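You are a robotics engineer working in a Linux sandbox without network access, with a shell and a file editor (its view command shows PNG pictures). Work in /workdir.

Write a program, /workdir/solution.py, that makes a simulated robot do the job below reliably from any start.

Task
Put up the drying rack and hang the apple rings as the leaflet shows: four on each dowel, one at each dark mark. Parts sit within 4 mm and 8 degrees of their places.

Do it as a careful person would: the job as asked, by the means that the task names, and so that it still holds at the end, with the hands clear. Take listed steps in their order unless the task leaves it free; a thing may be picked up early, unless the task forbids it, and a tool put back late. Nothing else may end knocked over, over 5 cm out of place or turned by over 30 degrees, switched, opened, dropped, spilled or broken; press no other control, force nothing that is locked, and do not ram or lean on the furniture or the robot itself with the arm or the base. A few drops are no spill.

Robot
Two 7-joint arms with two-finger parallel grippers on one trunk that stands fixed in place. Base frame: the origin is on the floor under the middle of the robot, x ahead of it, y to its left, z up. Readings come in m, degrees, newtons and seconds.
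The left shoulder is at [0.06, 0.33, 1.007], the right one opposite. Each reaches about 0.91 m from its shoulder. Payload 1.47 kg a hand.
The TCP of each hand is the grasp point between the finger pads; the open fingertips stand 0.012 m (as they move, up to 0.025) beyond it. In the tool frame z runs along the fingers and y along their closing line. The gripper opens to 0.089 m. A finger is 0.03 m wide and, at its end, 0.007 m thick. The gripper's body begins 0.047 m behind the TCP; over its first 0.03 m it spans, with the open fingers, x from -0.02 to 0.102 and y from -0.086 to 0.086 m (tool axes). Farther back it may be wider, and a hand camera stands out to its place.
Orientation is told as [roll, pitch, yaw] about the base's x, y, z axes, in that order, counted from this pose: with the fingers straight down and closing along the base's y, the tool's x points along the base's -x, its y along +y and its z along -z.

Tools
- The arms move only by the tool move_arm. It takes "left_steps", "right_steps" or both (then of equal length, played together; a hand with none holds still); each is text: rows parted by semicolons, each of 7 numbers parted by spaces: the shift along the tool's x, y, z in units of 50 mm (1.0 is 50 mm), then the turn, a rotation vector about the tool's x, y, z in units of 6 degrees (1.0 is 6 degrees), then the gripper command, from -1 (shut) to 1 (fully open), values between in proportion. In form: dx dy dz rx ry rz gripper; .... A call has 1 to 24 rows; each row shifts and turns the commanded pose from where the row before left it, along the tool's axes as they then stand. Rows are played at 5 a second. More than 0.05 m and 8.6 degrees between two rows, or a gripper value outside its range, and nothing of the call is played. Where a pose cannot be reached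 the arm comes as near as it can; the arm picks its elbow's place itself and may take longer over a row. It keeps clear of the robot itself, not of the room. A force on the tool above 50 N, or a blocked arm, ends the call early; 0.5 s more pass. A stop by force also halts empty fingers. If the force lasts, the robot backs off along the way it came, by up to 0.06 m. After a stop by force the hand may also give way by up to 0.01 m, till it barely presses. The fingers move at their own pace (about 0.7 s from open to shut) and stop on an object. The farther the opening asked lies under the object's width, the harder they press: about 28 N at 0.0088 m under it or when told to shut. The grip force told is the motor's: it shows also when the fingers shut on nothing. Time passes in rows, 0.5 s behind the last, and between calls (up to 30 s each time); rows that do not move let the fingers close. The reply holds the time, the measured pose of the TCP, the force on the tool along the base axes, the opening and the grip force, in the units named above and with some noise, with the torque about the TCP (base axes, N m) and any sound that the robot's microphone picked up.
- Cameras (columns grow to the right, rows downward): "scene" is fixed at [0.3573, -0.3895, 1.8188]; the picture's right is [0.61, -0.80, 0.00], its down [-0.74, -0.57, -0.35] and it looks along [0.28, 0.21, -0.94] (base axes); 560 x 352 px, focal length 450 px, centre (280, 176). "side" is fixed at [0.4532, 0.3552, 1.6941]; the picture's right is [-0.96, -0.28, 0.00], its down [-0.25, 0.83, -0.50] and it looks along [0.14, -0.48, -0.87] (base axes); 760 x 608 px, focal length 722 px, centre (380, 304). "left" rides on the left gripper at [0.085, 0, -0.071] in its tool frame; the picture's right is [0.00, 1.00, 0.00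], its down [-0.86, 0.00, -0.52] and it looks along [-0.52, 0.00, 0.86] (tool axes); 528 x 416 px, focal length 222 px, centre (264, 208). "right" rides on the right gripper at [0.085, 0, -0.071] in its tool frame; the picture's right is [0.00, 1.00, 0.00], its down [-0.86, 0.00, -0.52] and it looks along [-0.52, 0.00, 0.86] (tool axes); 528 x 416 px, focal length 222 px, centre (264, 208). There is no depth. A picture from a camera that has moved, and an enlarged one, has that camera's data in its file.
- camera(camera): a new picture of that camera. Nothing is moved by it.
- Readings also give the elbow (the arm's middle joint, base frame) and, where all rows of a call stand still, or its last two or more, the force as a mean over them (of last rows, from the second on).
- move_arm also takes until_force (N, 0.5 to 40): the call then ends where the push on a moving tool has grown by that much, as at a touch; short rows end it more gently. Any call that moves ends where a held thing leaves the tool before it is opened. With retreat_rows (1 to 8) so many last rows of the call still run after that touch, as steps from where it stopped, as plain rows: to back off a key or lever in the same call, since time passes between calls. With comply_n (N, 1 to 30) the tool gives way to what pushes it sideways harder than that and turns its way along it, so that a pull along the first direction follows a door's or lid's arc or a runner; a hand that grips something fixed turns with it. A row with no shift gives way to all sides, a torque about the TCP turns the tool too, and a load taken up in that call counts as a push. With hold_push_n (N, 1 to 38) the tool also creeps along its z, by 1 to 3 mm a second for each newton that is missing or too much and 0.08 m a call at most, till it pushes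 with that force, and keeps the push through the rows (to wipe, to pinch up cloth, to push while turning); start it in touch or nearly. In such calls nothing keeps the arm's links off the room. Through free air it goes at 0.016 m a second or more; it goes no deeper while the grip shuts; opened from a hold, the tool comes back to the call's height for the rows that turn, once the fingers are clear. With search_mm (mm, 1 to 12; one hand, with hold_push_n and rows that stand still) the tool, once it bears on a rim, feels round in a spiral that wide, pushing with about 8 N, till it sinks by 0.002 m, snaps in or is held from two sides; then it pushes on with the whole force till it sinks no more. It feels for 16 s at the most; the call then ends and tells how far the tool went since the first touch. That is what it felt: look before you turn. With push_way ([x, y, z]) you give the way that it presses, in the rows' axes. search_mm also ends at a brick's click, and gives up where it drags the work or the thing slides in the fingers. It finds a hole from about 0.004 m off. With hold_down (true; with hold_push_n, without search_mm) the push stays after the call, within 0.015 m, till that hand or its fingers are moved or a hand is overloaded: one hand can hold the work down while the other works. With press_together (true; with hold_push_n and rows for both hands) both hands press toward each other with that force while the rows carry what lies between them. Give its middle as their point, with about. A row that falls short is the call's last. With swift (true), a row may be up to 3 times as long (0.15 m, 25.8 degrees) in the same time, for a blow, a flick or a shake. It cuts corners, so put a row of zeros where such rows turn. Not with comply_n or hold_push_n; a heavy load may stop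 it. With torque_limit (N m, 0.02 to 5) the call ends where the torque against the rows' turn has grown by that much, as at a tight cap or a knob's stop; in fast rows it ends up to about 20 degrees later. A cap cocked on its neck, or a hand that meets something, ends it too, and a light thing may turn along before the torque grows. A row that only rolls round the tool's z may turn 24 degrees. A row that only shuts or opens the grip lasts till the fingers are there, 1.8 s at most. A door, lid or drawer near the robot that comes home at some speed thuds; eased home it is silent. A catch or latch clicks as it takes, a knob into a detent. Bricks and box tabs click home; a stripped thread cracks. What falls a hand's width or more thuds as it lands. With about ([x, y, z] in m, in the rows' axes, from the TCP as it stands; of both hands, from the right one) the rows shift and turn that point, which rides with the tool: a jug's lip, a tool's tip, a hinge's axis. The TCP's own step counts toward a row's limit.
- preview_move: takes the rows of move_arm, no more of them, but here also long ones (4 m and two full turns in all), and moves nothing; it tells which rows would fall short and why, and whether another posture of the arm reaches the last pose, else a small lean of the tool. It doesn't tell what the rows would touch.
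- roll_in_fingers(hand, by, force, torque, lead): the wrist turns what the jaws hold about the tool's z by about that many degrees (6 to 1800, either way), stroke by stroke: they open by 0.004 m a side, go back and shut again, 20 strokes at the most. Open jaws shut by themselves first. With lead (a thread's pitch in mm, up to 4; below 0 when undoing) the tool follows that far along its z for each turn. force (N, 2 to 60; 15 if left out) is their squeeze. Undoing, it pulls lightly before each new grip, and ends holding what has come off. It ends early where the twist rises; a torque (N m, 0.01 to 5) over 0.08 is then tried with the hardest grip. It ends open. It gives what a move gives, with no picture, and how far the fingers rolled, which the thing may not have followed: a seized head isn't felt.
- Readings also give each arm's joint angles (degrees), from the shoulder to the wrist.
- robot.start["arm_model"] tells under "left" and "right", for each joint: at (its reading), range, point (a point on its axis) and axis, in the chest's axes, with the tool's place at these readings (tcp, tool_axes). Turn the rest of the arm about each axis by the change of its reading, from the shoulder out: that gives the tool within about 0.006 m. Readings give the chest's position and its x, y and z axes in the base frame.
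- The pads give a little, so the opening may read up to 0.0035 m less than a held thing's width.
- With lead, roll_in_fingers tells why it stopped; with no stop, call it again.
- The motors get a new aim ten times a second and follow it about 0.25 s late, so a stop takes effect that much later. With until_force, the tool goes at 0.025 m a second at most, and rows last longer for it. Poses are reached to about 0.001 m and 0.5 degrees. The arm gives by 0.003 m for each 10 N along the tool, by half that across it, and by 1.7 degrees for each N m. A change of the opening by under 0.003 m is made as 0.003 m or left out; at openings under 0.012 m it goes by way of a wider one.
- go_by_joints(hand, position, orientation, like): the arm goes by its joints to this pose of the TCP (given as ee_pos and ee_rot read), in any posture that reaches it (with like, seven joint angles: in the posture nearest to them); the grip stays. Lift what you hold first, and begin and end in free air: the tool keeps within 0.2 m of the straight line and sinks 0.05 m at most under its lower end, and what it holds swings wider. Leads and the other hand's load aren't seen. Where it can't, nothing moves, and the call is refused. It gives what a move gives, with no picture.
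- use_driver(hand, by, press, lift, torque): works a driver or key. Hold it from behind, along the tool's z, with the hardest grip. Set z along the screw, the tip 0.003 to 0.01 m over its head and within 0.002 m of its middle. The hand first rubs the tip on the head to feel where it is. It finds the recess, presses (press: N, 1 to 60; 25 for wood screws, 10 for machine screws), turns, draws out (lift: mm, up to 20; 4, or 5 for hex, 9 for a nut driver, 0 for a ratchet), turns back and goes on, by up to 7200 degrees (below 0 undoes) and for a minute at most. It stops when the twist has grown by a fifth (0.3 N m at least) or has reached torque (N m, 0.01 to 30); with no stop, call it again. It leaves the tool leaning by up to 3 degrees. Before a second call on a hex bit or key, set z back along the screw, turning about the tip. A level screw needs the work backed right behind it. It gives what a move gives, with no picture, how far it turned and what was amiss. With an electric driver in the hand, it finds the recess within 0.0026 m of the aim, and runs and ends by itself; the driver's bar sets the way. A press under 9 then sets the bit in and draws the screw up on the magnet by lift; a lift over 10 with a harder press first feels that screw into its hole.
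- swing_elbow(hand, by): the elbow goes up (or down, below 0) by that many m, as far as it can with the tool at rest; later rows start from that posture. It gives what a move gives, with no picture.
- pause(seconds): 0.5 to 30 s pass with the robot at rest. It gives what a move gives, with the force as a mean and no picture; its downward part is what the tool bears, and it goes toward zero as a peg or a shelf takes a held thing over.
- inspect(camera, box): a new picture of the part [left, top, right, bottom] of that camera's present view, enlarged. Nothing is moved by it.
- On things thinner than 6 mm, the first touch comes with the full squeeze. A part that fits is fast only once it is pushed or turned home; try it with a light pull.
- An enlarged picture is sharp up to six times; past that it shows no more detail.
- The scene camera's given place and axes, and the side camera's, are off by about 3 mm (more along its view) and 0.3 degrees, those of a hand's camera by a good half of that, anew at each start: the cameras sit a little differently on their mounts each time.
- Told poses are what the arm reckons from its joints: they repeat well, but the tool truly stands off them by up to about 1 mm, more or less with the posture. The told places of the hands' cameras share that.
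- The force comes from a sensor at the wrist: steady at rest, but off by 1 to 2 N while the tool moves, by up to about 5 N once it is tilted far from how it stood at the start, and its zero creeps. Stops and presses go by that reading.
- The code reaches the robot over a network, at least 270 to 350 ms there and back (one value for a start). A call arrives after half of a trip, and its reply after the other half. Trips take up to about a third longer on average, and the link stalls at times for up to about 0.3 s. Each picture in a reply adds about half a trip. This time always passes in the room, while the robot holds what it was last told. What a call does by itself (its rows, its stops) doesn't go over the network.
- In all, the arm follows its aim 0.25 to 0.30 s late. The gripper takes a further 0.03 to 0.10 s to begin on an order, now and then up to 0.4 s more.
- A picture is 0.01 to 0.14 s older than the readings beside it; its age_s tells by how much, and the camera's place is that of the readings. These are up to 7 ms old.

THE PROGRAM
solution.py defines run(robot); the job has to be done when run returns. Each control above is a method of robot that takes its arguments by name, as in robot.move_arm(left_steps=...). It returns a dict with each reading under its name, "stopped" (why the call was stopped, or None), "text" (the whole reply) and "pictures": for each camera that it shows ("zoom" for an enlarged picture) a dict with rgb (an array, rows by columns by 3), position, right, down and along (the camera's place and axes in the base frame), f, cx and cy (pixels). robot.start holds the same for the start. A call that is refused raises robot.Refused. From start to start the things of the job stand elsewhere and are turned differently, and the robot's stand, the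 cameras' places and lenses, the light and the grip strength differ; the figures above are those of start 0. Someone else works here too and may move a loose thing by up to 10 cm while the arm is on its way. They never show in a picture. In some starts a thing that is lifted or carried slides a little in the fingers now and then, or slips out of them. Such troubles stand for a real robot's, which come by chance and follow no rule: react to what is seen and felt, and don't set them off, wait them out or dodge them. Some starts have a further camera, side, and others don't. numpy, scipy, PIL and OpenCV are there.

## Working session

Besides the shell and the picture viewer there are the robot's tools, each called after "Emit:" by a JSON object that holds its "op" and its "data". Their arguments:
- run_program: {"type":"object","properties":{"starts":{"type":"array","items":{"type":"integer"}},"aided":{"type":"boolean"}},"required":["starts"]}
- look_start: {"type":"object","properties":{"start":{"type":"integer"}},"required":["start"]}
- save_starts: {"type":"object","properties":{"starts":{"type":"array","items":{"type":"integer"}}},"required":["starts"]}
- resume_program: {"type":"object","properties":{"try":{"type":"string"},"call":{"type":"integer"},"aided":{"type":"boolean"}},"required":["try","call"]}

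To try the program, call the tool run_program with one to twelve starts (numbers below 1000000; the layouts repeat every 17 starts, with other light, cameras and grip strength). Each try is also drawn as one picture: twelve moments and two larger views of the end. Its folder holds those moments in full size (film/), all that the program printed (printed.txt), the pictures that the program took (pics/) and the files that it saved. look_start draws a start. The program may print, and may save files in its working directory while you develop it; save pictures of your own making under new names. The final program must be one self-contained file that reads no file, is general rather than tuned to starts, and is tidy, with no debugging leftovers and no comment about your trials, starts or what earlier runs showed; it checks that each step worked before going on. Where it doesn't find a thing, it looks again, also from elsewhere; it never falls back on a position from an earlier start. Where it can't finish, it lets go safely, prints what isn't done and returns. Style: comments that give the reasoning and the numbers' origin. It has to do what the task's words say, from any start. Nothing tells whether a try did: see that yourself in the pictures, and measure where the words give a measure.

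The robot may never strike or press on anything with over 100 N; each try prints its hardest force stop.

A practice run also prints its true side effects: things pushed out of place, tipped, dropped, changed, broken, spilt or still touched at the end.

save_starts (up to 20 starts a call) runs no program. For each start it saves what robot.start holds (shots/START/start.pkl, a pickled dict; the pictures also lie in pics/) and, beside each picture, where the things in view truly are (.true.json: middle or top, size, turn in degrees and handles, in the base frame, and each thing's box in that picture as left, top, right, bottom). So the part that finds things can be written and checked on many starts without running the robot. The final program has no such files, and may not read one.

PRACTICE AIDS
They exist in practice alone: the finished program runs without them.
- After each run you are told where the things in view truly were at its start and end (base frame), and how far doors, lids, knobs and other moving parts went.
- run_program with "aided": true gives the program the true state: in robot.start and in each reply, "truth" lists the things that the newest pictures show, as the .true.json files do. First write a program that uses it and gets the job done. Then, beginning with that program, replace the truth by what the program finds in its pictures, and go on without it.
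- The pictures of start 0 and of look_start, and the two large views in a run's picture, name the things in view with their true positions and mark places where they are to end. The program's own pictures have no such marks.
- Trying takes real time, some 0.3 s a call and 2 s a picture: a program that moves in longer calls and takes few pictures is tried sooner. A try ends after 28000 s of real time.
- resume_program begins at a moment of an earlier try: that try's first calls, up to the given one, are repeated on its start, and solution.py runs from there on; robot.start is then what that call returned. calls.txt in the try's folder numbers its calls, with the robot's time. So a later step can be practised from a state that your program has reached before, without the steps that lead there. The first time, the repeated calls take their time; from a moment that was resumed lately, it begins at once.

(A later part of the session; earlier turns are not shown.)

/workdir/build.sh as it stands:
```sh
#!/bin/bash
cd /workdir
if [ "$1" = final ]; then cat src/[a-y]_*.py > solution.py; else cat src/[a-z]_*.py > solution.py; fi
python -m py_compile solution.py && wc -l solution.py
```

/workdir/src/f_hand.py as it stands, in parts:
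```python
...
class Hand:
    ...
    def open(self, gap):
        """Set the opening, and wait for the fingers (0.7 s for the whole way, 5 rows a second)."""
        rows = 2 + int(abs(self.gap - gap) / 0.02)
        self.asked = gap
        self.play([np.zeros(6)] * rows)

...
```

```bash
cd /workdir && cat src/g_job.py src/z_dev.py
```

```text
# ---------------------------------------------------------------- the job

def up_and_near(along, roll):
    """The direction square to a level axis, rolled from straight up toward the robot."""
    near = unit(np.cross(along, Z))
    near *= -np.sign(near[0])
    return np.cos(np.radians(roll)) * unit(Z - along * along[2]) + np.sin(np.radians(roll)) * near


def pointing(axis, way):
    return axis if axis @ way >= 0 else -axis


class Job:
    HANG = HOLE_R - DOWEL_R         # how far a ring's middle hangs under the dowel's axis
    GRIP_DEEP = 0.028               # length of dowel between the pads while it is threaded
    GRIP_SHORT = 0.0115             # ... and when centred: it stands 14 mm out of the post
    LEAN, ROLL = 20, 70             # of the hand that holds a dowel, see end_grip

    def __init__(self, robot):
        self.robot, self.world = robot, World()
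        readings = dict(robot.start)
        self.left, self.right = self.hands = [Hand(robot, self.world, n, readings) for n in ('left', 'right')]
        self.left.other, self.right.other = self.right, self.left
        self.seated = {}            # (row, side) -> post
        self.laid = {}              # row -> dowel
        self.hung = {}              # dowel -> its rings

    def hand_on(self, side):
        return self.left if side > 0 else self.right

    def do(self):
        for hand in self.hands:
            hand.straighten()
        for hand in self.hands:
            hand.travel(Pose([0.62, hand.side * 0.25, 1.02], leaning(0, 35)))
            hand.calibrate()
        self.survey()
        for side in (1, -1):
            for row in (1, -1):
                self.set_post(row, side)
            self.hand_on(side).go_home()
        for row in (1, -1):
            self.hang_row(row, self.hand_on(-row))

    # -- posts

    def post_grips(self, post):
        """Pads on the two slotted faces, 13 mm under the top; tilted, the arm reaches the far sockets."""
        heading = heading_of(pointing(post.pose.R[:, 0], X))
        top = post.pose.at(POST_HALF[2] * Z)
        for tilt in (35, 42, 28, 50):
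            grip = placing([-0.003, 0, 0.012], leaning(heading, tilt), top - 0.013 * Z)
            yield abs(tilt - 35) / 5, [grip.shifted(0.06 * Z), grip]

    def seated_tool(self, grip, seat):
        """The tool's pose when the post that it holds so is in its seat, with the hand on the near side."""
        tools = [seat * Pose(np.zeros(3), turn(Z, a)) * grip.inverse() for a in (0, 180)]
        return max(tools, key=lambda tool: tool.R[:, 2] @ seat.R[:, 0])

    def set_post(self, row, side):
        world, hand = self.world, self.hand_on(side)
        seat = world.base.seat(row, side)
        options = []
        for post in world.posts:
            for cost, stops in ([] if post.fitted else self.post_grips(post)):
                tool = self.seated_tool(stops[1].inverse() * post.pose, seat)
                if hand.can_make(tool.shifted(0.04 * Z), tool):
                    options.append((cost + 100 * (side * world.base.pose.local(post.pose.p)[1] < 0), stops, post))
        choice = hand.choose(options, 0.028)
        if not choice:
            raise Trouble('no post can be taken')
        _, (above, grip), post = choice
        hand.open(0.028)
        hand.travel(above, then=[grip])
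        before = post.pose
        if not world.measure(post, [hand.look_at(post)], [0.003, 0.003, 0.0005, 0, 0, 4]):
            raise Trouble('the post is not where it was')
        grip = post.pose * before.inverse() * grip
        hand.move(grip.shifted(0.025 * Z))
        if not hand.move(grip, guard=4):
            raise Trouble('the hand met something on its way to the post')
        hand.settle(grip, 0.001)
        # The pads draw the post to their middle and square it.
        lying = hand.pose.inverse() * post.pose
        post.pose = hand.pose * Pose(lying.p * [1, 0, 1], frame(lying.R[:, 2] * [1, 0, 1], lying.R[:, 0] * [1, 0, 1]))
        if not hand.grasp(post, 2 * POST_HALF[0]):
            raise Trouble('the post was missed')
        hand.move(hand.pose.shifted(0.035 * Z))
        self.insert(hand, post, row, side)

    def insert(self, hand, post, row, side):
        world = self.world

        def tool(height):
            return self.seated_tool(hand.load[post], world.base.seat(row, side)).shifted(height * Z)
        hand.travel(tool(SOCKET_DEEP + 0.02), then=[tool(0)])
        for _ in range(3):
            seat = world.base.seat(row, side)
            picture = hand.look(np.vstack([post.block().skin(0.05), seat.at([[0.05, -0.05, -0.03], [-0.03, 0.05, -0.03]])]))
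            if not hand.measure_load(post, [picture], [0.002, 0.0003, 0.002, 0.2, 2, 0.2]):
                raise Trouble('the post sits badly in the fingers')
            if not world.measure(world.base, [picture], [0.003, 0.003, 0.0005, 0, 0, 1]):
                raise Trouble('the base is not where it was')
            hand.move(tool(SOCKET_DEEP + 0.004), pace=0.01)
            hand.settle(tool(SOCKET_DEEP + 0.004))
            hand.move(tool(-0.003), pace=0.003, guard=5)
            if post.pose.p[2] - seat.p[2] < 0.004:
                break
            hand.move(tool(SOCKET_DEEP + 0.02), pace=0.01)
        else:
            raise Trouble('the post does not go in')
        hand.release(0.028)
        post.pose = world.base.seat(row, side)
        post.fitted, self.seated[row, side] = True, post
        hand.move(hand.pose.shifted(0.06 * Z), pace=0.02)
        if not world.measure(post, [hand.look_at(post)], [0.001, 0.001, 0.001, 1, 1, 2]):
            raise Trouble('the post is not in its socket')

    # -- dowels

    def end_grip(self, dowel_pose, side, deep, roll, sunk=0.002):
        """The tool's pose with the last `deep` of the dowel's end on that side between the pads.

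        The hand leans away from the rings, to leave room for the other one and for the posts.
        Rolled toward the robot, its pads lie above and below the dowel: they then bear the rings'
        lever by pressure, while friction alone lets the dowel sag at about 0.07 N m (four rings).
        """
        inward = pointing(dowel_pose.R[:, 1], -side * Y)
        out = up_and_near(inward, roll)
        R = frame(np.sin(np.radians(self.LEAN)) * inward - np.cos(np.radians(self.LEAN)) * out, inward)
        corner = dowel_pose.p + (deep - DOWEL_HALF) * inward - sunk * out
        return placing([0.015, 0, fingertip(2 * DOWEL_R)], R, corner)

    def take_dowel(self, holder):
        world = self.world

        def grips(dowel):
            for roll, sunk in itertools.product((0, 10, 20, 30), (0.002, 0.0005)):
                grip = self.end_grip(dowel.pose, holder.side, self.GRIP_DEEP, roll, sunk)
                yield abs(roll - 10) / 10 + (sunk < 0.002) * 2 - 100 * dowel.pose.p[0], [grip.shifted(0.06 * Z), grip], dowel
        choice = holder.choose([o for d in world.dowels if not d.fitted for o in grips(d)], 0.018, world.dowels)
        if not choice:
            raise Trouble('no dowel can be taken')
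        _, (above, grip), dowel = choice
        holder.open(0.018)
        holder.travel(above, then=[grip])
        before = dowel.pose
        if not world.measure(dowel, [holder.look_at(dowel)], [0.003, 0.003, 0.0005, 0, 0, 1]):
            raise Trouble('the dowel is not where it was')
        grip = dowel.pose * before.inverse() * grip
        holder.move(grip.shifted(0.02 * Z))
        holder.settle(grip.shifted(0.02 * Z))
        if not holder.move(grip, guard=4):
            raise Trouble('the hand met something on its way to the dowel')
        holder.settle(grip)
        if not holder.grasp(dowel, 2 * DOWEL_R):
            raise Trouble('the dowel was missed')
        self.hung[dowel] = []
        holder.move(holder.pose.shifted(0.04 * Z), pace=0.015)
        return dowel

    def holding_at(self, holder, dowel, place):
        """The holder's pose that has the dowel at a place, with the hand rolled toward the robot."""
        grip = holder.load[dowel]
        along = pointing(grip.R[:, 1], X)
        inward = pointing(place.R[:, 1], -holder.side * Y)
        return placing(grip.p, frame(inward, up_and_near(inward, self.ROLL)) @ frame(along, -Z).T, place.p)

    def measure_held_dowel(self, holder, dowel, pictures):
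        """It can slide between the pads and swing about them."""
        if not holder.measure_load(dowel, [holder.look_at(dowel), *pictures], [0.003, 0.003, 0.003, 1.5, 0, 1.5], 0.006):
            raise Trouble('the dowel sits badly in the fingers')

    def hang_row(self, row, holder):
        world, threader = self.world, holder.other
        dowel = self.take_dowel(holder)
        station = world.base.pose * Pose([-0.125, holder.side * 0.02, 0.10])
        holder.travel(self.holding_at(holder, dowel, station))
        self.measure_held_dowel(holder, dowel, [])
        holder.settle(self.holding_at(holder, dowel, station), 0.001)
        for mark in MARKS:
            ring = self.take_ring(threader)
            self.thread(threader, ring, dowel, mark)
        self.lay(holder, dowel, row)
        for _ in range(3):
            self.inspect_row(threader, row)
            if abs(self.shift_of(row)) < 0.0012:
                break
            self.centre(holder, row)
        holder.go_home()
        self.true_rings(threader, row)
        threader.go_home()

    # -- rings

    def ring_grips(self, hand, ring):
        """Across the ring, with the pads' lowest corner just past its middle and 1.5 mm above its
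        underside. The steep tilt lets the dowel pass the camera later on."""
        up = pointing(ring.pose.R[:, 2], Z)
        for heading, tilt in itertools.product(range(-75, 76, 15), (57, 52, 46)):
            R = frame(up, X) @ leaning(heading, tilt)
            ahead = unit(R[:, 2] - up * (R[:, 2] @ up))
            grip = placing([-0.015, 0, fingertip(2 * RING_R)], R, ring.pose.p + 0.0015 * ahead - 0.003 * up)
            yield abs(heading + 15 * hand.side) / 20 + (57 - tilt) / 3, [grip.shifted(0.06 * Z), grip]

    def take_ring(self, hand):
        world = self.world
        loose = sorted((r for r in world.rings if not r.fitted),
                       key=lambda r: (hand.side * world.base.pose.local(r.pose.p)[1] < 0, r.pose.p[0]))
        for ring in loose:
            choice = hand.choose(self.ring_grips(hand, ring), 0.07, [ring])
            if choice:
                break
        else:
            raise Trouble('no ring can be taken')
        hand.open(0.07)
        hand.travel(choice[1][0], then=choice[1][1:])
        if not world.measure(ring, [hand.look_at(ring)], [0.003, 0.003, 0.002, 4, 4, 0]):
            raise Trouble('the ring is not where it was')
        choice = hand.choose([o for o in self.ring_grips(hand, ring) if o[1][0].gap_to(hand.pose)[1] < 20], 0.07, [ring])
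        if not choice:
            raise Trouble('the ring cannot be taken')
        grip = choice[1][1]
        hand.move(grip.shifted(0.02 * Z))
        hand.settle(grip.shifted(0.02 * Z), 0.001)
        hand.move(grip, guard=3)
        if hand.pose.gap_to(grip)[0] > 0.003:
            raise Trouble('the hand met something on its way to the ring')
        # 3 mm under its width the soft ring is held with 2 to 5 N; it would keep a dent from 7 N on.
        if not hand.grasp(ring, 2 * RING_R - 0.001, 2 * RING_R - 0.003):
            raise Trouble('the ring was missed')
        hand.move(hand.pose.shifted(0.04 * Z), pace=0.015)
        return ring

    def threadings(self, hand, ring, dowel, mark):
        """Ways to slide the held ring over the free tip to a mark (counted toward that tip)."""
        out = pointing(dowel.pose.R[:, 1], hand.side * Y)
        grip = hand.load[ring]
        axis = pointing(grip.R[:, 2], X)
        for roll, skew in itertools.product((0, 15, 30), (0, 4, 8, 12)):
            # Skewing the ring a little takes the camera off the dowel's line.
            R = frame(out, up_and_near(out, roll)) @ frame(turn(Y, -skew) @ axis, -Z).T
            # The top of the hole is where it will hang.
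            at_mark = placing(grip.p, R, dowel.pose.p + (mark + HOLE_R * np.sin(np.radians(skew))) * out)
            before_tip = at_mark.shifted((DOWEL_HALF + 0.02 - mark) * out)
            viewpoint = before_tip.shifted(0.06 * Z - 0.06 * out)
            yield roll / 15 + skew / 2, [viewpoint, before_tip.shifted(0.06 * Z), before_tip, at_mark,
                                         at_mark.shifted(-(self.HANG - 0.001) * Z)]

    def thread(self, hand, ring, dowel, mark):
        world, holder = self.world, hand.other

        def plan():
            choice = hand.choose(self.threadings(hand, ring, dowel, mark), 0.07, [ring], load={})
            if not choice:
                raise Trouble('the ring cannot be brought to the dowel')
            return choice[1]
        stops = plan()
        hand.travel(stops[0], then=stops[1:], pace=0.03)
        out = pointing(dowel.pose.R[:, 1], hand.side * Y)
        picture = hand.look(np.vstack([ring.block().skin(0.05), dowel.pose.p + (DOWEL_HALF + 0.005) * out]))
        if not hand.measure_load(ring, [picture], [0.002, 0.002, 0.002, 5, 5, 0]):
            raise Trouble('the ring sits badly in the fingers')
        self.measure_held_dowel(holder, dowel, [picture])
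        _, over, before_tip, at_mark, lowered = plan()
        hand.move(over, before_tip, pace=0.025)
        hand.settle(before_tip, 0.001)
        hand.move(at_mark, pace=0.018)
        hand.settle(at_mark, 0.0007)
        hand.move(lowered, pace=0.004)
        hand.release(0.07)
        out = pointing(dowel.pose.R[:, 1], hand.side * Y)
        ring.pose = Pose(dowel.pose.p + mark * out - self.HANG * Z, frame(out, Z))
        ring.fitted = True
        holder.carry(ring)
        self.hung[dowel].append(ring)
        hand.move(hand.pose.shifted(0.06 * Z), pace=0.02)
        if not holder.measure_load(ring, [hand.look_at(ring)], [0.001, 0.001, 0.003, 4, 2, 0]):
            raise Trouble('the ring does not hang on the dowel')

    # -- laying and truing

    def overlook(self, hand):
        """Bring a hand's camera over the rack."""
        base = self.world.base.pose
        for near, aside in ((0, 0.02), (0.03, 0.05), (0.06, 0.1)):
            R = leaning(heading_of(base.R[:, 0]), hand.DOWNWARD + 8)
            goal = placing(hand.CAMERA, R, base.at([-0.02 - near, hand.side * aside, 0.31]))
            if hand.can_make(goal):
                return hand.travel(goal)
        raise Trouble('the rack cannot be looked at')

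    def lay(self, holder, dowel, row):
        """Into the forks, still 16 mm toward the holder, whose pads cover that much too much of it."""
        world, viewer = self.world, holder.other

        def tool(height):
            bed = world.base.bed(row) * Pose([0, holder.side * (self.GRIP_DEEP - self.GRIP_SHORT), height])
            return self.holding_at(holder, dowel, bed)
        self.overlook(viewer)
        if not world.measure(world.base, [viewer.look_at(world.base)], [0.003, 0.003, 0.0005, 0, 0, 1]):
            raise Trouble('the base is not where it was')
        holder.travel(tool(0.025), then=[tool(0)], pace=0.012)
        self.measure_held_dowel(holder, dowel, [viewer.look_at(dowel)])
        holder.move(tool(0.013), pace=0.005)
        holder.settle(tool(0.013))
        holder.move(tool(0.0005), pace=0.002, guard=3)
        if abs(dowel.pose.p[2] - world.base.bed(row).p[2]) > 0.003:
            raise Trouble('the dowel does not go into the forks')
        holder.release(0.018)
        dowel.fitted, self.laid[row] = True, dowel
        holder.move(holder.pose.shifted(0.04 * holder.side * world.base.pose.R[:, 1]), pace=0.015)

    def inspect_row(self, viewer, row):
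        world, dowel = self.world, self.laid[row]
        self.overlook(viewer)
        pictures = [viewer.look_at(world.base, dowel)]
        if not world.measure(world.base, pictures, [0.002, 0.002, 0.0005, 0, 0, 1]):
            raise Trouble('the base is not where it was')
        bed = world.base.bed(row)
        dowel.pose = bed * Pose(self.shift_of(row) * Y)
        if not world.measure(dowel, pictures, [0.001, 0.004, 0.0003, 0, 0, 0.5], 0.006):
            raise Trouble('the dowel is not in the forks')
        for ring in self.hung[dowel]:
            ring.pose = Pose(dowel.pose.at([0, dowel.pose.local(ring.pose.p)[1], -self.HANG]), frame(bed.R[:, 1], Z))
            if not world.measure(ring, pictures, [0.0003, 0.001, 0.004, 4, 1, 0], 0.006):
                raise Trouble('a ring is not on the dowel')

    def shift_of(self, row):
        return self.world.base.bed(row).local(self.laid[row].pose.p)[1]

    def centre(self, hand, row):
        """Take the dowel by its very end and carry it the rest of the way. Slid instead, it would
        drag the loose posts askew."""
        dowel, along = self.laid[row], self.world.base.pose.R[:, 1]
        shift = self.shift_of(row)
        # 1 mm high, so that the closing fingers lift the dowel rather than press on the post.
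        grip = self.end_grip(dowel.pose, hand.side, self.GRIP_SHORT, self.ROLL, 0.004).shifted(0.001 * Z)
        aside = grip.shifted(0.025 * hand.side * along)
        hand.travel(aside, then=[grip])
        hand.settle(aside)
        hand.move(grip, pace=0.004, guard=3)
        hand.settle(grip)
        if not hand.grasp(dowel, 2 * DOWEL_R):
            raise Trouble('the dowel was missed')
        for ring in self.hung[dowel]:
            hand.carry(ring)
        centred = grip.shifted(-shift * along)
        hand.move(grip.shifted(0.002 * Z), centred.shifted(0.002 * Z), pace=0.004)
        hand.settle(centred.shifted(0.002 * Z))
        hand.move(centred.shifted(-0.0005 * Z), pace=0.002, guard=3)
        hand.release(0.018)
        hand.move(hand.pose.shifted(0.03 * hand.side * along), pace=0.015)

    def true_rings(self, hand, row):
        pass


def run(robot):
    Job(robot).do()

# ---- development instrumentation
import pickle as _pk, time as _time
_T={'truth':[], 'n':0, 'job':None, 'log':[]}
def _say(*a):
    j=_T['job'];print('%5.0f'%(j.left.readings['time'] if j else 0),*a)
def _mm(v): return '['+' '.join('%.1f'%x for x in np.atleast_1d(v)*1000)+']'
def _dg(v): return '['+' '.join('%.1f'%x for x in np.atleast_1d(v))+']'
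_KIND={'Base':'rack base','Post':'forked','Dowel':'wooden dowel','Ring':'apple ring'}
_note=Hand.note
def _n(self,reply):
    if 'truth' in reply and reply.get('pictures'): _T['truth']=reply['truth']
    for l in reply.get('text','').split('\n'):
        if any(k in l for k in ('short by','leant','thud','sound','heard','blocked','left the tool','keeps clear','itself')): _say('!',self.name,l[:200])
    return _note(self,reply)
Hand.note=_n
_pic=Hand.picture
def _p(self,raw,reply):
    p=_pic(self,raw,reply);p.raw=raw;p.truth=reply.get('truth');return p
Hand.picture=_p
def _strip(p): return dict(eye=p.eye,told=np.array(p.raw['position']),axes=p.axes,f=p.f,hands=[(b.pose.p,b.pose.R,b.half,b.disc) for b in p.hands])
_measure=World.measure
def _m(self,part,pictures,play,reach=0.004,needed=0.6):
    before=part.pose
    others=[p.block() for p in self.parts() if p is not part]
    pose,support,count=fit(part,pictures,play,reach,others)
    ok=_measure(self,part,pictures,play,reach,needed)
    kind=type(part).__name__;tr=[t for p in pictures for t in (p.truth or []) if _KIND[kind] in t['name']]
    t=min(tr,key=lambda t:norm(t['centre']-pose.p)) if tr else None
    import sys;who=sys._getframe(1);who=(who.f_back if who.f_code.co_name=='measure_load' else who).f_code.co_name
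    ax=2 if kind in('Ring','Post') else 1
    _say('  m%d'%_T['n'],who,kind,'ok' if ok else 'FAIL','%.2f'%support,count,'moved',_mm(pose.p-before.p),'%.1f'%before.gap_to(pose)[1],*(('err',_mm(pose.p-t['centre']),'true',t['yaw'],t['tilt'],'axis',_dg(np.degrees(np.arcsin(pose.R[:,ax])))) if t else ()))
    _T['log'].append(dict(n=_T['n'],who=who,kind=kind,before=(before.p,before.R),after=(pose.p,pose.R),play=play,reach=reach,support=support,truth=t,others=[(b.pose.p,b.pose.R,b.half,b.disc) for b in others],pics=[_strip(p) for p in pictures]))
    _T['n']+=1
    return ok
World.measure=_m
def _trace(cls,name):
    f=getattr(cls,name)
    def g(self,*a,**k):
        _say('>',name,*[getattr(x,'name',x if isinstance(x,(int,float)) else type(x).__name__) for x in a])
        return f(self,*a,**k)
    setattr(cls,name,g)
for _f in ('set_post','take_dowel','take_ring','thread','lay','centre','true_rings','survey','recover','true_ring','stand_up','fetch_dowel'):
    if hasattr(Job,_f): _trace(Job,_f)
_trace(Hand,'straighten')
_grasp=Hand.grasp
def _g(self,*a):
    r=_grasp(self,*a);_say('  grasp',r,self.gap,self.read('grasp_force'),'J',_dg(self.joints));return r
Hand.grasp=_g
_cal=Hand.calibrate
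def _c(self):
    r=_cal(self);_say('  calibrate',self.name,r,_mm(self.eye_error));return r
Hand.calibrate=_c
def _truth_survey(self):
    T={}
    for hand in self.hands:
        for y in (0.28,0.06):
            hand.travel(Pose([0.55,hand.side*y-0.05,1.02],leaning(0,35)))
            pic=hand.look()
            for t in pic.truth: T[t['name'],tuple(t['centre'])if 'centre' in t else 0]=t
        hand.go_home()
    load_truth(self.world,T.values())
def load_truth(w,T):
    for t in T:
        if 'centre' not in t or t.get('yaw') is None: continue
        P=Pose(t['centre'],turn(Z,t['yaw']+90));n=t['name']
        if 'rack base' in n: w.base=Base(P)
        elif 'forked' in n: w.posts.append(Post(P.shifted(.0005*Z)))
        elif 'wooden dowel' in n: w.dowels.append(Dowel(P))
        elif 'apple' in n: w.rings.append(Ring(Pose(P.p+.0005*Z)))
        elif 'rest' in n: w.clutter.append(Block(P,[.036,.081,.0095]))
        elif 'blue board' in n: w.mats.append(Block(P,[.0875,.0875,.003]))
    g=np.stack(np.meshgrid(*[np.arange(n) for n in GRID_CELLS],indexing='ij'),-1)*CELL+GRID_FROM;b=w.base.pose.p
    free=(g[...,1]>b[1]-0.52)&~((g[...,0]>b[0]+.123)&(np.abs(g[...,1]-b[1])<.21))&(g[...,0]<1.04)
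    w.tall=cv2.distanceTransform(free.astype(np.uint8),cv2.DIST_L2,5)*CELL
if not hasattr(Job,'survey'): Job.survey=_truth_survey
def _report(robot,job):
    T=[t for c in ('scene','left','right') for t in robot.camera(camera=c).get('truth',[]) if 'centre' in t]
    T=list({(t['name'],tuple(t['centre'])):t for t in T}.values())
    b=[t for t in T if 'rack base' in t['name']]
    if not b: return
    B=Pose(b[0]['centre'],turn(Z,b[0]['yaw']+90))
    for k in ('forked','wooden','apple'):
        print('END',k,*['%s y%d t%d'%(_mm(B.local(np.array(t['centre']))).replace('.0',''),(t['yaw']-b[0]['yaw']+45)%90-45,t['tilt']) for t in sorted(T,key=lambda t:(round(B.local(np.array(t['centre']))[0],1),t['centre'][1])) if k in t['name']])
_init=Job.__init__
def _i(self,robot):
    _init(self,robot);_T['job']=self
Job.__init__=_i
_run=run
def run(robot):
    import io,contextlib,traceback
    buf=io.StringIO()
    with contextlib.redirect_stdout(buf):
        try: _run(robot)
        except Exception: print('EXC',traceback.format_exc()[-700:])
        _say('finished')
        if 'truth' in robot.start: _report(robot,_T['job'])
    open('log.txt','w').write(buf.getvalue());_pk.dump(_T['log'],open('fits.pkl','wb'))
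    print('\n'.join(l[:160] for l in buf.getvalue().split('\n') if 'Trouble:' in l or 'Error' in l or 'Slipped:' in l or 'not done' in l)[-300:])
```

```bash
cd /workdir && cat mock.py dev.py tools.py && head -c 3500 ov.txt
```

```text
import sys,pickle,json,glob,time,traceback
exec(''.join(open(f).read() for f in sorted(glob.glob('/workdir/src/[a-z]_*.py'))))
class Fake:
    class Refused(Exception): pass
    def __init__(s,k):
        s.start=pickle.load(open('shots/%d/start.pkl'%k,'rb'));s.st={k:v for k,v in s.start.items() if k not in('pictures','arm_model')}
        s.arm={n:Arm(s.start,n) for n in('left','right')};s.q={n:np.array(s.start[n+'_joint angles']) for n in s.arm};s.rng={n:[] for n in s.arm};s.calls=0
        s.pose={n:s.arm[n].forward(s.q[n])[0] for n in s.arm}
    def reply(s):
        s.calls+=1;s.st['time']+=.9
        for n in s.arm:
            P=s.pose[n];s.st[n+'_ee_pos']=P.p.tolist();s.st[n+'_ee_rot']=Rotation.from_matrix(P.R@np.diag([-1.,1,-1])).as_euler('xyz',degrees=True).tolist()
            s.st[n+'_joint angles']=s.q[n].tolist();s.st[n+'_elbow']=s.arm[n].forward(s.q[n])[1][3].tolist();s.rng[n].append(s.q[n])
        return dict(s.st,text='',stopped=None)
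    def move_arm(s,left_steps=None,right_steps=None,**k):
        for n,t in(('left',left_steps),('right',right_steps)):
            if t:
                rows=[[float(v) for v in r.split()] for r in t.split(';')];assert len(rows)<=24
                for r in rows:
                    assert norm(np.array(r[:3]))<=1 and norm(np.array(r[3:6]))*6<=8.6,r
                    s.pose[n]=s.pose[n]*Pose(np.array(r[:3])*.05,turn_by(np.array(r[3:6])*6));q=s.arm[n].solve(s.pose[n],s.q[n]);s.st['time']+=.2
                    if q is None: _say('MOCK: out of reach',n,s.pose[n].p,s.q[n].round())
                    else: s.q[n]=q
                s.st[n+'_finger_gap']=max((r[6]+1)*.0444,s.width.get(n,0));s.st[n+'_grasp_force']=5
        return s.reply()
    width={}
    def swing_elbow(s,hand,by): return s.reply()
    def go_by_joints(s,hand,position,orientation,like):
        s.q[hand]=np.array(like);s.pose[hand]=s.arm[hand].forward(s.q[hand])[0];s.st['time']+=3;return s.reply()
def truth_of(k):
    T={}
    for f in glob.glob('shots/%d/pics/*.true.json'%k):
        d=json.load(open(f));d=d if isinstance(d,list) else d.get('things',d)
        for t in d:
            if 'centre' in t: T[t['name'],tuple(t['centre'])]=t
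    return list(T.values())
Hand.look=lambda s,p=None:None
Hand.calibrate=lambda s:True
World.measure=lambda s,*a,**k:True
_g0,_r0=Hand.grasp,Hand.release
def g(s,part,width,asked=0.):
    s.robot.width[s.name]=width;return _g0(s,part,width,asked)
def r(s,gap):
    s.robot.width[s.name]=0;return _r0(s,gap)
Hand.grasp,Hand.release=g,r
_ch=Hand.choose
def ch(s,options,gap,ignore=(),load=None,**k):
    o=_ch(s,options,gap,ignore,load,**k)
    if o: 
        a,b=s.room(o[1],gap,ignore,load);_say('   choose cost %.1f room %.1f height %.1f'%(o[0],a.min()*1e3,b.min()*1e3),sys._getframe(1).f_code.co_name)
    else: _say('   choose NONE',sys._getframe(1).f_code.co_name)
    return o
Hand.choose=ch
if __name__=='__main__':
    import io,contextlib
    for k in map(int,sys.argv[1:]):
        Fake.width={};robot=Fake(k);Job.survey=lambda s:(s.world.base or load_truth(s.world,truth_of(k)))
        buf=io.StringIO();t=time.time();msg='ok'
        with contextlib.redirect_stdout(buf):
            try: _run(robot)
            except Exception: msg=traceback.format_exc()[-600:]
        open('pics/mock%d.txt'%k,'w').write(buf.getvalue())
        print(k,'cpu %.0f sim %.0f calls %d'%(time.time()-t,robot.st['time'],robot.calls),'straighten',buf.getvalue().count('straighten'),'MOCK',buf.getvalue().count('MOCK'),msg)
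import json,glob,pickle,sys,time
from PIL import Image
exec(''.join(open(f).read() for f in sorted(glob.glob('/workdir/src/[a-e]_*.py'))))
from tools import sheet
def raw(p):
    d=json.load(open(p.replace('.png','.json')));d['rgb']=np.array(Image.open(p).convert('RGB'));return d
def toolpose(d):
    s,c=np.array([.52,.86])/np.hypot(.52,.86);al,dn=np.array(d['along']),np.array(d['down'])
    R=frame(c*al-s*dn,-s*al-c*dn);return Pose(np.array(d['position'])-R@[.085,0,-.071],R)
def draw(pic,items,others=(),k=1):
    im=np.clip(pic.rgb,0,255).astype(np.uint8)
    if k!=1: im=cv2.resize(im,None,fx=k,fy=k,interpolation=cv2.INTER_CUBIC)
    for part,pose,col in items:
        P,N=pic.outline(part,pose,others)
        for u in (pic.pixel(P)+.5)*k-.5: cv2.circle(im,tuple(int(v) for v in u*16),16,col,-1,cv2.LINE_AA,4)
    return im
np.set_printoptions(precision=2,suppress=True,linewidth=160)
import json,numpy as np,cv2
from PIL import Image
def loadpic(p):
    d=json.load(open(p.replace('.png','.json')))
    d={k:(np.array(v) if isinstance(v,list) else v) for k,v in d.items()}
    d['rgb']=np.array(Image.open(p).convert('RGB'))
    return d
def proj(c,P):
    d=np.asarray(P,float)-c['position']
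    z=d@c['along']
    return np.stack([c['cx']+c['f']*(d@c['right'])/z,c['cy']+c['f']*(d@c['down'])/z],-1)
def unproj(c,uv,z):
    uv=np.asarray(uv,float)
    r=((uv[...,:1]-c['cx'])/c['f'])*c['right']+((uv[...,1:]-c['cy'])/c['f'])*c['down']+c['along']
    t=(z-c['position'][2])/r[...,2:]
    return c['position']+t*r
def ortho(c,ctr,yaw,w,h,res,z):
    a=np.radians(yaw);ex=np.array([np.cos(a),np.sin(a),0]);ey=np.array([np.sin(a),-np.cos(a),0])
    u=(np.arange(int(w/res))+.5)*res-w/2;v=(np.arange(int(h/res))+.5)*res-h/2
    P=np.array([ctr[0],ctr[1],z])+u[None,:,None]*ex+v[:,None,None]*ey
    uv=proj(c,P).astype(np.float32)-.5
    return cv2.remap(c['rgb'],uv[...,0],uv[...,1],cv2.INTER_CUBIC)
def sheet(ims,cols,path,scale=1):
    ims=[Image.open(i).convert('RGB') if isinstance(i,str) else Image.fromarray(i) for i in ims]
    w=max(i.width for i in ims);h=max(i.height for i in ims)
    W=Image.new('RGB',(w*cols,h*((len(ims)+cols-1)//cols)))
    for k,i in enumerate(ims): W.paste(i,((k%cols)*w,(k//cols)*h))
    if scale!=1: W=W.resize((int(W.width*scale),int(W.height*scale)),Image.LANCZOS)
    W.save(path)
== 0 ['scene', 'right', 'left', 'side'] [0.4611, 0.0456, 1.0075] [0.423, -0.326, 1.047] [0.0, -0.1, 0.0] [0.0, 0.0, 0.0] [0.0002, -0.0001, 1.007] [1.0, 0.0, 0.0] {'scene': ((352, 560, 3), 449.8), 'right': ((416, 528, 3), 222.1), 'left': ((416, 528, 3), 222.1), 'side': ((608, 760, 3), 721.5)} [ 0.3573 -0.3895  1.8188]
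    apple ring [0.627, -0.545, 0.759] [0.058, 0.058, 0.009] 53.0 10 [0.748, 0.771] {}
    apple ring [0.643, 0.067, 0.76] [0.058, 0.058, 0.009] -61.0 0 [0.756, 0.765] {}
    apple ring [0.644, -0.404, 0.76] [0.058, 0.058, 0.009] -86.0 0 [0.756, 0.765] {}
    apple ring [0.646, 0.199, 0.76] [0.058, 0.058, 0.009] -86.0 0 [0.756, 0.765] {}
    apple ring [0.731, -0.515, 0.76] [0.058, 0.058, 0.009] 143.0 0 [0.756, 0.765] {}
    apple ring [0.75, -0.375, 0.76] [0.058, 0.058, 0.009] 108.0 0 [0.756, 0.765] {}
    apple ring [0.756, 0.072, 0.76] [0.058, 0.058, 0.009] -90.0 0 [0.756, 0.765] {}
    apple ring [0.814, 0.162, 0.758] [0.058, 0.058, 0.009] -103.0 8 [0.749, 0.768] {}
    dowel rest [0.586, -0.12, 0.759] [0.162, 0.072, 0.019] -87.0 0 [0.75, 0.769] {}
    drying rack base [0.724, -0.151, 0.76] [0.26, 0.144, 0.02] -91.0 0 [0.75, 0.77] {}
    forked post [0.554, -0.383, 0.793] [0.018, 0.018, 0.087] -68.0 0 [0.75, 0.837] {}
    forked post [0.556, 0.164, 0.793] [0.018, 0.018, 0.087] -115.0 0 [0.75, 0.837] {}
    forked post [0.563, 0.091, 0.793] [0.018, 0.018, 0.087] -80.0 0 [0.75, 0.837] {}
    forked post [0.573, -0.338, 0.793] [0.018, 0.018, 0.087] -98.0 0 [0.75, 0.837] {}
    wooden dowel [0.564, -0.121, 0.768] [0.256, 0.008, 0.008] -87.0 11 [0.763, 0.773] {}
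    wooden dowel [0.608, -0.119, 0.768] [0.256, 0.008, 0.008] -87.0 11 [0.763, 0.773] {}
== 1 ['scene', 'right', 'left', 'side'] [0.4224, 0.1904, 1.0555] [0.4113, -0.2125, 1.0819] [0.0, 0.0, 0.1] [0.0, -0.1, 0.0] [-0.0, -0.0001, 1.0069] [1.0, 0.0, 0.0] {'scene': ((352, 560, 3), 403.2), 'right': ((416, 528, 3), 222.1), 'left': ((416, 528, 3), 222.1), 'side': ((608, 760, 3), 835.2)} [0.4034 0.2559 1.8018]
    apple ring [0.636, -0.39, 0.76] [0.058, 0.058, 0.009] -70.0 0 [0.756, 0.765] {}
    apple ring [0.649, -0.289, 0.76] [0.058, 0.058, 0.009] -41.0 0 [0.756, 0.765] {}
    apple ring [0.657, 0.178, 0.76] [0.058, 0.058, 0.009] 82.0 0 [0.756, 0.765] {}
    apple ring [0.665, 0.306, 0.759] [0.058, 0.058, 0.009] 99.0 9 [0.749, 0.769] {}
    apple ring [0.76, 0.144, 0.76] [0.058, 0.058, 0.009] -101.0 0 [0.756, 0.765] {}
    apple ring [0.764, -0.294, 0.76] [0.058, 0.058, 0.009] -92.0 0 [0.756, 0.765] {}
    apple ring [0.788, -0.372, 0.76] [0.058, 0.058, 0.009] 9.0 0 [0.756, 0.765] {}
    apple ring [0.925, 0.257, 0.754] [0.058, 0.058, 0.009] -155.0 0 [0.75, 0.759] {}
    dowel rest [0.569, -0.077, 0.759] [0.162, 0.072, 0.019] -97.0 0 [0.75, 0.769] {}
    drying rack base [0.723, -0.055, 0.76] [0.26, 0.144, 0.02] -90.0 0 [0.75, 0.77] {}
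    forked post [0.531, -0.286, 0.793] [0.018, 0.018, 0.087] -77.0 0 [0.75, 0.837] {}
    forked post [0.531, 0.135, 0.793] [0.018, 0.018, 0.087] -66.0 0 [0.75, 0.837] {}
    forked post [0.538, 0.079, 0.793] [0.018, 0.018, 0.087] -108.0 0 [0.75, 0.837] {}
    forked post [0.566, -0.262, 0.793] [0.018, 0.018, 0.087] -93.0 0 [0.75, 0.837] {}
    wooden dowel [0.548, -0.075, 0.768] [0.256, 0.008, 0.008] -97.0 11 [0.763, 0.773] {}
    wooden dowel [0.592, -0.08, 0.768] [0.256, 0.008, 0.008] -97.0 11 [0.763, 0.773] {}
== 2 ['scene', 'right', 'left', 'side'] [0.426, 0.1805, 1.0259] [0.409, -0.2162, 1.0491] [-0.1, 0.1, 0.1] [0.0, -0.1, 0.0] [0.0,
```

View /workdir/start0/pics/000_scene.png

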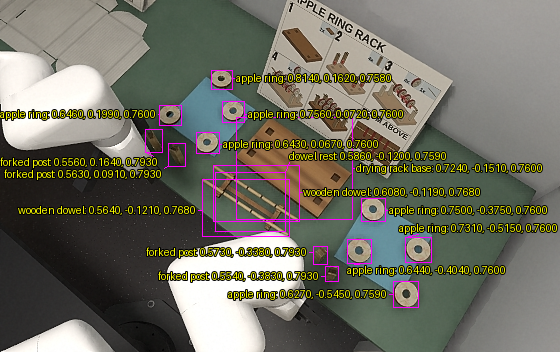

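```bash
cd /workdir && (python mock.py 0 1 2 3 4 5 6 7 8 > pics/m_a.txt 2>&1 & python mock.py 9 10 11 12 13 14 15 16 > pics/m_b.txt 2>&1; wait); cat pics/m_a.txt pics/m_b.txt | cut -c1-200 | grep -v "^  " ; python - <<'E'
import json,glob
for f in sorted(glob.glob('shots/0/pics/*.true.json')):
    d=json.load(open(f)); d=d if isinstance(d,list) else d.get('things',d)
    print(f,sorted(set(t['name'] for t in d)))
E
```

```text
0 cpu 7 sim 478 calls 210 straighten 5 MOCK 0 ok
1 cpu 7 sim 481 calls 212 straighten 5 MOCK 0 ok
2 cpu 7 sim 468 calls 209 straighten 4 MOCK 0 ok
3 cpu 7 sim 482 calls 210 straighten 4 MOCK 0 ok
4 cpu 7 sim 483 calls 212 straighten 7 MOCK 0 ok
5 cpu 7 sim 479 calls 210 straighten 6 MOCK 0 ok
6 cpu 7 sim 488 calls 213 straighten 6 MOCK 0 ok
7 cpu 7 sim 485 calls 212 straighten 5 MOCK 0 ok
8 cpu 8 sim 440 calls 192 straighten 3 MOCK 1 Traceback (most recent call last):
Trouble: the left hand has no free way

9 cpu 3 sim 157 calls 76 straighten 4 MOCK 49 Traceback (most recent call last):
Trouble: the left hand has no free way

10 cpu 7 sim 469 calls 208 straighten 4 MOCK 0 ok
11 cpu 7 sim 484 calls 213 straighten 6 MOCK 0 ok
12 cpu 6 sim 393 calls 178 straighten 3 MOCK 0 Traceback (most recent call last):
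Trouble: no ring can be taken

13 cpu 7 sim 479 calls 210 straighten 5 MOCK 0 ok
14 cpu 7 sim 494 calls 213 straighten 8 MOCK 2 ok
15 cpu 7 sim 473 calls 209 straighten 4 MOCK 0 ok
16 cpu 6 sim 413 calls 181 straighten 5 MOCK 3 Traceback (most recent call last):
Trouble: no ring can be taken

shots/0/pics/000_left.true.json ['apple ring', 'dowel rest', 'drying rack base', 'forked post', 'wooden dowel']
shots/0/pics/000_right.true.json ['apple ring', 'dowel rest', 'drying rack base', 'forked post', 'wooden dowel']
shots/0/pics/000_scene.true.json ['apple ring', 'dowel rest', 'drying rack base', 'forked post', 'wooden dowel']
shots/0/pics/000_side.true.json ['apple ring', 'dowel rest', 'drying rack base', 'forked post', 'wooden dowel']
```

```bash
cd /workdir && grep -l "blue board" -r runs shots --include=*.json --include=*.txt | head -5; grep -h "blue board" -r runs --include=*.txt | head -3 | cut -c1-400; tail -25 pics/mock9.txt; tail -12 pics/mock12.txt; ./build.sh
```

```text
shots/11/pics/000_side.true.json
shots/11/pics/000_scene.true.json
shots/11/pics/000_right.true.json
shots/11/pics/000_left.true.json
shots/15/pics/000_side.true.json
  147 MOCK: out of reach left [0.58964772 0.02717674 0.87096875] [ 171.  -37. -136.   80.  151.  -54.  -85.]
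  147 MOCK: out of reach left [0.5902475  0.01000042 0.87096867] [ 171.  -37. -136.   80.  151.  -54.  -85.]
  147 MOCK: out of reach left [ 0.59085556 -0.00741309  0.87096836] [ 171.  -37. -136.   80.  151.  -54.  -85.]
  147 MOCK: out of reach left [ 0.59145534 -0.02458941  0.87096828] [ 171.  -37. -136.   80.  151.  -54.  -85.]
  147 MOCK: out of reach left [ 0.59203045 -0.04105953  0.87096804] [ 171.  -37. -136.   80.  151.  -54.  -85.]
  147 MOCK: out of reach left [ 0.59256524 -0.05637453  0.87096784] [ 171.  -37. -136.   80.  151.  -54.  -85.]
  147 MOCK: out of reach left [ 0.59304509 -0.0701164   0.87096793] [ 171.  -37. -136.   80.  151.  -54.  -85.]
  147 MOCK: out of reach left [ 0.59345692 -0.08191044  0.87096781] [ 171.  -37. -136.   80.  151.  -54.  -85.]
  147 MOCK: out of reach left [ 0.59378949 -0.09143451  0.87096779] [ 171.  -37. -136.   80.  151.  -54.  -85.]
  147 MOCK: out of reach left [ 0.59403375 -0.09842951  0.8709678 ] [ 171.  -37. -136.   80.  151.  -54.  -85.]
  147 MOCK: out of reach left [ 0.59418301 -0.10270409  0.87096792] [ 171.  -37. -136.   80.  151.  -54.  -85.]
  147 MOCK: out of reach left [ 0.59423322 -0.10414199  0.87096797] [ 171.  -37. -136.   80.  151.  -54.  -85.]
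  152 MOCK: out of reach left [ 0.59423321 -0.10414192  0.86846824] [ 171.  -37. -136.   80.  151.  -54.  -85.]
  152 MOCK: out of reach left [ 0.59423321 -0.10414184  0.8659685 ] [ 171.  -37. -136.   80.  151.  -54.  -85.]
  153 MOCK: out of reach left [ 0.59423321 -0.10414184  0.8659685 ] [ 171.  -37. -136.   80.  151.  -54.  -85.]
  153 MOCK: out of reach left [ 0.59423321 -0.10414184  0.8659685 ] [ 171.  -37. -136.   80.  151.  -54.  -85.]
  154 MOCK: out of reach left [ 0.59423321 -0.10414203  0.87169787] [ 171.  -37. -136.   80.  151.  -54.  -85.]
  154 MOCK: out of reach left [ 0.5942332  -0.10414186  0.88669765] [ 171.  -37. -136.   80.  151.  -54.  -85.]
  154 MOCK: out of reach left [ 0.59423318 -0.10414159  0.90523867] [ 171.  -37. -136.   80.  151.  -54.  -85.]
  154 MOCK: out of reach left [ 0.59423316 -0.10414142  0.92023845] [ 171.  -37. -136.   80.  151.  -54.  -85.]
  154 MOCK: out of reach left [ 0.59423317 -0.10414161  0.92596783] [ 171.  -37. -136.   80.  151.  -54.  -85.]
  156 > take_ring left
  156    choose cost 0.0 room 30.0 height 9.0 take_ring
  156 MOCK: out of reach left [ 0.59423317 -0.10414161  0.92596783] [ 171.  -37. -136.   80.  151.  -54.  -85.]
  156 MOCK: out of reach left [ 0.59423317 -0.10414161  0.92596783] [ 171.  -37. -136.   80.  151.  -54.  -85.]
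  342 > thread right Ring Dowel -0.021
  342    choose cost 4.0 room 10.0 height 92.9 plan
  351    choose cost 4.0 room 10.0 height 92.9 plan
  362 > take_ring right
  362    choose cost 0.0 room 18.0 height 7.0 take_ring
  370    choose cost 0.0 room 18.0 height 7.0 take_ring
  374   grasp True 0.057 5 J [2.3 51.7 -34.1 96.7 119.3 50.9 -125.1]
  375 > thread right Ring Dowel 0.021
  375    choose cost 0.0 room 14.1 height 89.5 plan
  383    choose cost 0.0 room 14.1 height 89.5 plan
  393 > take_ring right
  393    choose NONE take_ring
1265 solution.py
```

```bash
cd /workdir && grep -h -B1 -A22 "blue board" shots/11/pics/000_scene.true.json | tr -d ' \n' | cut -c1-900; echo; grep -E "grasp|straighten" pics/mock9.txt | head -20; grep -E "grasp|straighten" pics/mock16.txt; python - <<'E'
import pickle,numpy as np
s=pickle.load(open('shots/0/start.pkl','rb'));print(s['arm_model']['left']['range'])
E
```

```text
{"time_s":0.0,"things":[{"name":"dryingrackbase","centre":[0.737,-0.052,0.76],"size":[0.26,0.144,0.02],"yaw":-86.0,"tilt":0,"foot_top_z":[0.75,0.77],"box":[209,96,325,191]},{"name":"forkedpost","centre":[0.562,0.198,0.793],"size":[0.018,0.018,0.087],"yaw":-51.0,"tilt":0,"foot_top_z":[0.75,0.837],"box":[195,235,211,252]},{"name":"forkedpost","centre":[0.56,0.14,0.793],"size":[0.018,0.018,0.087],"yaw":-93.0,"tilt":0,"foot_top_z":[0.75,0.837],"box":[219,225,232,242]},{"name":"forkedpost","centre":[0.595,-0.19,0.793],"size":[0.018,0.018,0.087],"yaw":-91.0,"tilt":0,"foot_top_z":[0.75,0.837],"box":[336,152,350,172]},{"name":"forkedpost","centre":[0.533,-0.343,0.793],"size":[0.018,0.018,0.087],"yaw":-121.0,"tilt":0,"foot_top_z":[0.75,0.837],"box":[401,147,417,167]},{"name":"woodendowel","centre":[0.55,-0.019,0.768],"size":[0.256,0.008,0.008],"yaw":-99.0,"tilt":11,"foot_top_z":[0.763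,0.773],"box

    0 > straighten
    4 > straighten
   20   grasp True 0.018 5 J [13.9 15.6 19.0 128.1 -72.6 30.0 107.2]
   39   grasp True 0.018 5 J [4.2 16.1 15.0 127.4 -73.3 26.8 104.5]
   61   grasp True 0.018 5 J [23.0 9.6 -17.1 136.6 103.9 3.5 -103.8]
   81   grasp True 0.018 5 J [52.6 12.5 -37.8 136.3 104.5 5.6 -99.0]
   95 > straighten
  108   grasp True 0.008 5 J [13.6 29.9 -6.8 111.3 41.6 37.6 -128.0]
  115 > straighten
  134   grasp True 0.057 5 J [56.3 38.2 -58.0 141.8 149.2 53.6 -137.4]
    0 > straighten
    4 > straighten
   20   grasp True 0.018 5 J [19.8 15.7 4.3 129.4 -89.0 3.2 91.5]
   40   grasp True 0.018 5 J [5.9 12.7 6.2 132.0 -107.2 -1.8 102.4]
   64   grasp True 0.018 5 J [11.1 9.0 -23.2 137.6 85.7 17.5 -105.1]
   84   grasp True 0.018 5 J [52.2 10.4 -48.9 153.7 16.9 -14.2 3.4]
   97 > straighten
  111   grasp True 0.008 5 J [12.2 24.9 -13.7 120.1 48.3 35.4 -131.6]
  131   grasp True 0.057 5 J [8.0 41.9 5.5 135.5 -0.6 -54.1 -4.3]
  165   grasp True 0.057 5 J [19.6 46.2 9.6 123.1 18.0 -48.0 -12.0]
  199   grasp True 0.057 5 J [67.0 67.2 -52.6 90.6 150.4 18.4 -100.3]
  233   grasp True 0.057 5 J [46.6 57.2 -44.2 96.8 146.4 29.6 -117.2]
  274   grasp True 0.008 5 J [-153.4 -70.6 127.2 100.8 -27.2 -73.2 -28.6]
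  288 > straighten
  297 > straighten
  311   grasp True 0.008 5 J [25.4 33.2 12.1 111.9 15.4 16.6 -71.4]
  324   grasp True 0.057 5 J [15.7 31.3 -26.3 124.6 138.3 40.7 -146.4]
  358   grasp True 0.057 5 J [-4.1 32.6 -15.3 118.1 143.9 33.0 -150.9]
  392   grasp True 0.057 5 J [-54.3 76.0 67.8 108.0 30.4 -30.9 -95.9]
[[-175.0, 175.0], [-116.0, 118.0], [-175.0, 175.0], [-3.0, 181.0], [-175.0, 175.0], [-95.0, 178.0], [-175.0, 175.0]]
```

```bash
cd /workdir && ls runs; ls runs/011_start11; head -c 2500 runs/011_start11/printed.txt; echo; head -c 1500 runs/011_start11/calls.txt; python - <<'E'
import json,glob
for k in range(17):
    names=set()
    for f in glob.glob('shots/%d/pics/*.true.json'%k):
        for t in json.load(open(f))['things']:
            if not any(s in t['name'] for s in('apple ring','dowel','rack base','forked')): names.add((t['name'],str(t.get('centre')),str(t.get('size'))))
    print(k,names)
E
```

```text
002_start0
003_start3
004_start0
005_start0
006_start0
007_start0
008_start0
009_start0
010_start1
010_start10
010_start11
010_start12
010_start2
010_start3
010_start4
010_start5
010_start6
010_start7
010_start8
010_start9
011_start0
011_start10
011_start11
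011_start12
012_start0
calls.txt
film
film.png
pics
printed.txt
solution.py
left want [ 10. -16.   3. 139. -16.  24.  26.] 0.0 low 1.009 bbox [0.46 0.23 1.01] [0.57 0.65 1.02]
  got [10.1, -15.9, 2.5, 138.7, -16.2, 23.8, 25.6] 3.2 (array([ 0. , -0.4, -0.4]), array([-0.1,  0.1, -0.1]))
right want [  0. -18.   0. 142.  -0.  22.   0.] 0.0 low 0.995 bbox [ 0.54 -0.33  1.  ] [ 0.58 -0.29  1.13]
  got [99.3, -39.0, -78.0, 104.6, -37.2, 75.6, -131.0] 1.8 (array([21.8, 12. , 30.4]), array([-57.5,  -0.6, 146.6]))
left gap 0.089 0.0887
left gap 0.058 0.058
left gap 0.018 0.018
left gap 0.0 0.0
right gap 0.089 0.0887
right gap 0.058 0.058
right gap 0.018 0.018
right gap 0.0 0.0
pred [  -1.   17.   11.  118. -117.   10.  121.] got [-1.3, 16.6, 10.8, 118.2, -116.2, 10.0, 120.2] (array([0.7, 0.3, 0. ]), array([-0.2,  0.1,  0.1]))
     still [-1.2, 16.6, 10.8, 118.3, -116.1, 10.0, 120.1] (array([0.5, 0.5, 0.4]), array([-0.1,  0.1,  0.1]))
pred [  8.  40.  34.  83.   4.  47. 120.] got [7.0, 40.2, 34.9, 82.7, 3.0, 47.1, 120.2] (array([0.5, 1. , 1.5]), array([-0.2,  0.2, -0.1]))
     still [7.0, 40.1, 34.9, 82.8, 2.9, 47.1, 120.2] (array([0.3, 1.2, 1.3]), array([-0.2,  0.2, -0.2]))
pred [  0.  39.   0.  91. -74.   1.  74.] got [0.5, 38.9, 0.3, 90.8, -74.7, 0.8, 75.0] (array([-0.5,  0.5, -0.2]), array([ 0. , -0.1,  0.1]))
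     still [0.5, 38.9, 0.4, 90.8, -74.6, 0.9, 75.0] (array([-0.5,  0.3,  0. ]), array([ 0. , -0.1,  0.2]))
pred [  7.  40.  35.  83.   3.  47. 121.] got [7.5, 39.6, 34.2, 83.4, 3.6, 46.4, 120.1] (array([-0.6,  0.4,  1.1]), array([-0.2, -0.1,  0.1]))
     still [7.5, 39.6, 34.1, 83.4, 3.6, 46.4, 120.1] (array([-0.1,  1.1,  0.9]), array([-0.2, -0.1,  0. ]))
pred [-11. -18.  24. 139.  -2.  23.  15.] got [-10.3, -17.3, 22.8, 138.9, -2.7, 23.1, 15.8] (array([0.5, 0.1, 0.6]), array([-0.1,  0.1,  0. ]))
     still [-10.3, -17.3, 22.8, 138.9, -2.7, 23.1, 15.8] (array([0.5, 0.1, 0.6]), array([-0.1,  0.1,  0. ]))

1 3.2 s go_by_joints
2 5.0 s go_by_joints
3 5.4 s camera
4 7.6 s move_arm
5 7.9 s inspect
6 10.6 s move_arm
7 10.9 s inspect
8 13.5 s move_arm
9 13.8 s inspect
10 16.3 s move_arm
11 16.7 s inspect
12 17.1 s camera
13 19.4 s move_arm
14 19.6 s inspect
15 22.3 s move_arm
16 22.6 s inspect
17 25.2 s move_arm
18 25.5 s inspect
19 28.1 s move_arm
20 28.4 s inspect
21 30.9 s move_arm
22 33.2 s move_arm
23 36.2 s move_arm
24 40.6 s move_arm
25 43.5 s move_arm
26 48.0 s move_arm
27 50.9 s move_arm
28 55.3 s move_arm
29 58.2 s move_arm
30 63.1 s move_arm
31 66.1 s move_arm
0 set()
1 set()
2 set()
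3 {('door', '[-0.05, -0.672, 0.999]', 'None')}
4 set()
5 set()
6 set()
7 set()
8 set()
9 set()
10 set()
11 {('small blue board', '[0.717, -0.3, 0.753]', '[0.175, 0.175, 0.006]')}
12 set()
13 set()
14 set()
15 {('small blue board', '[0.694, 0.121, 0.753]', '[0.175, 0.175, 0.006]')}
16 set()
```

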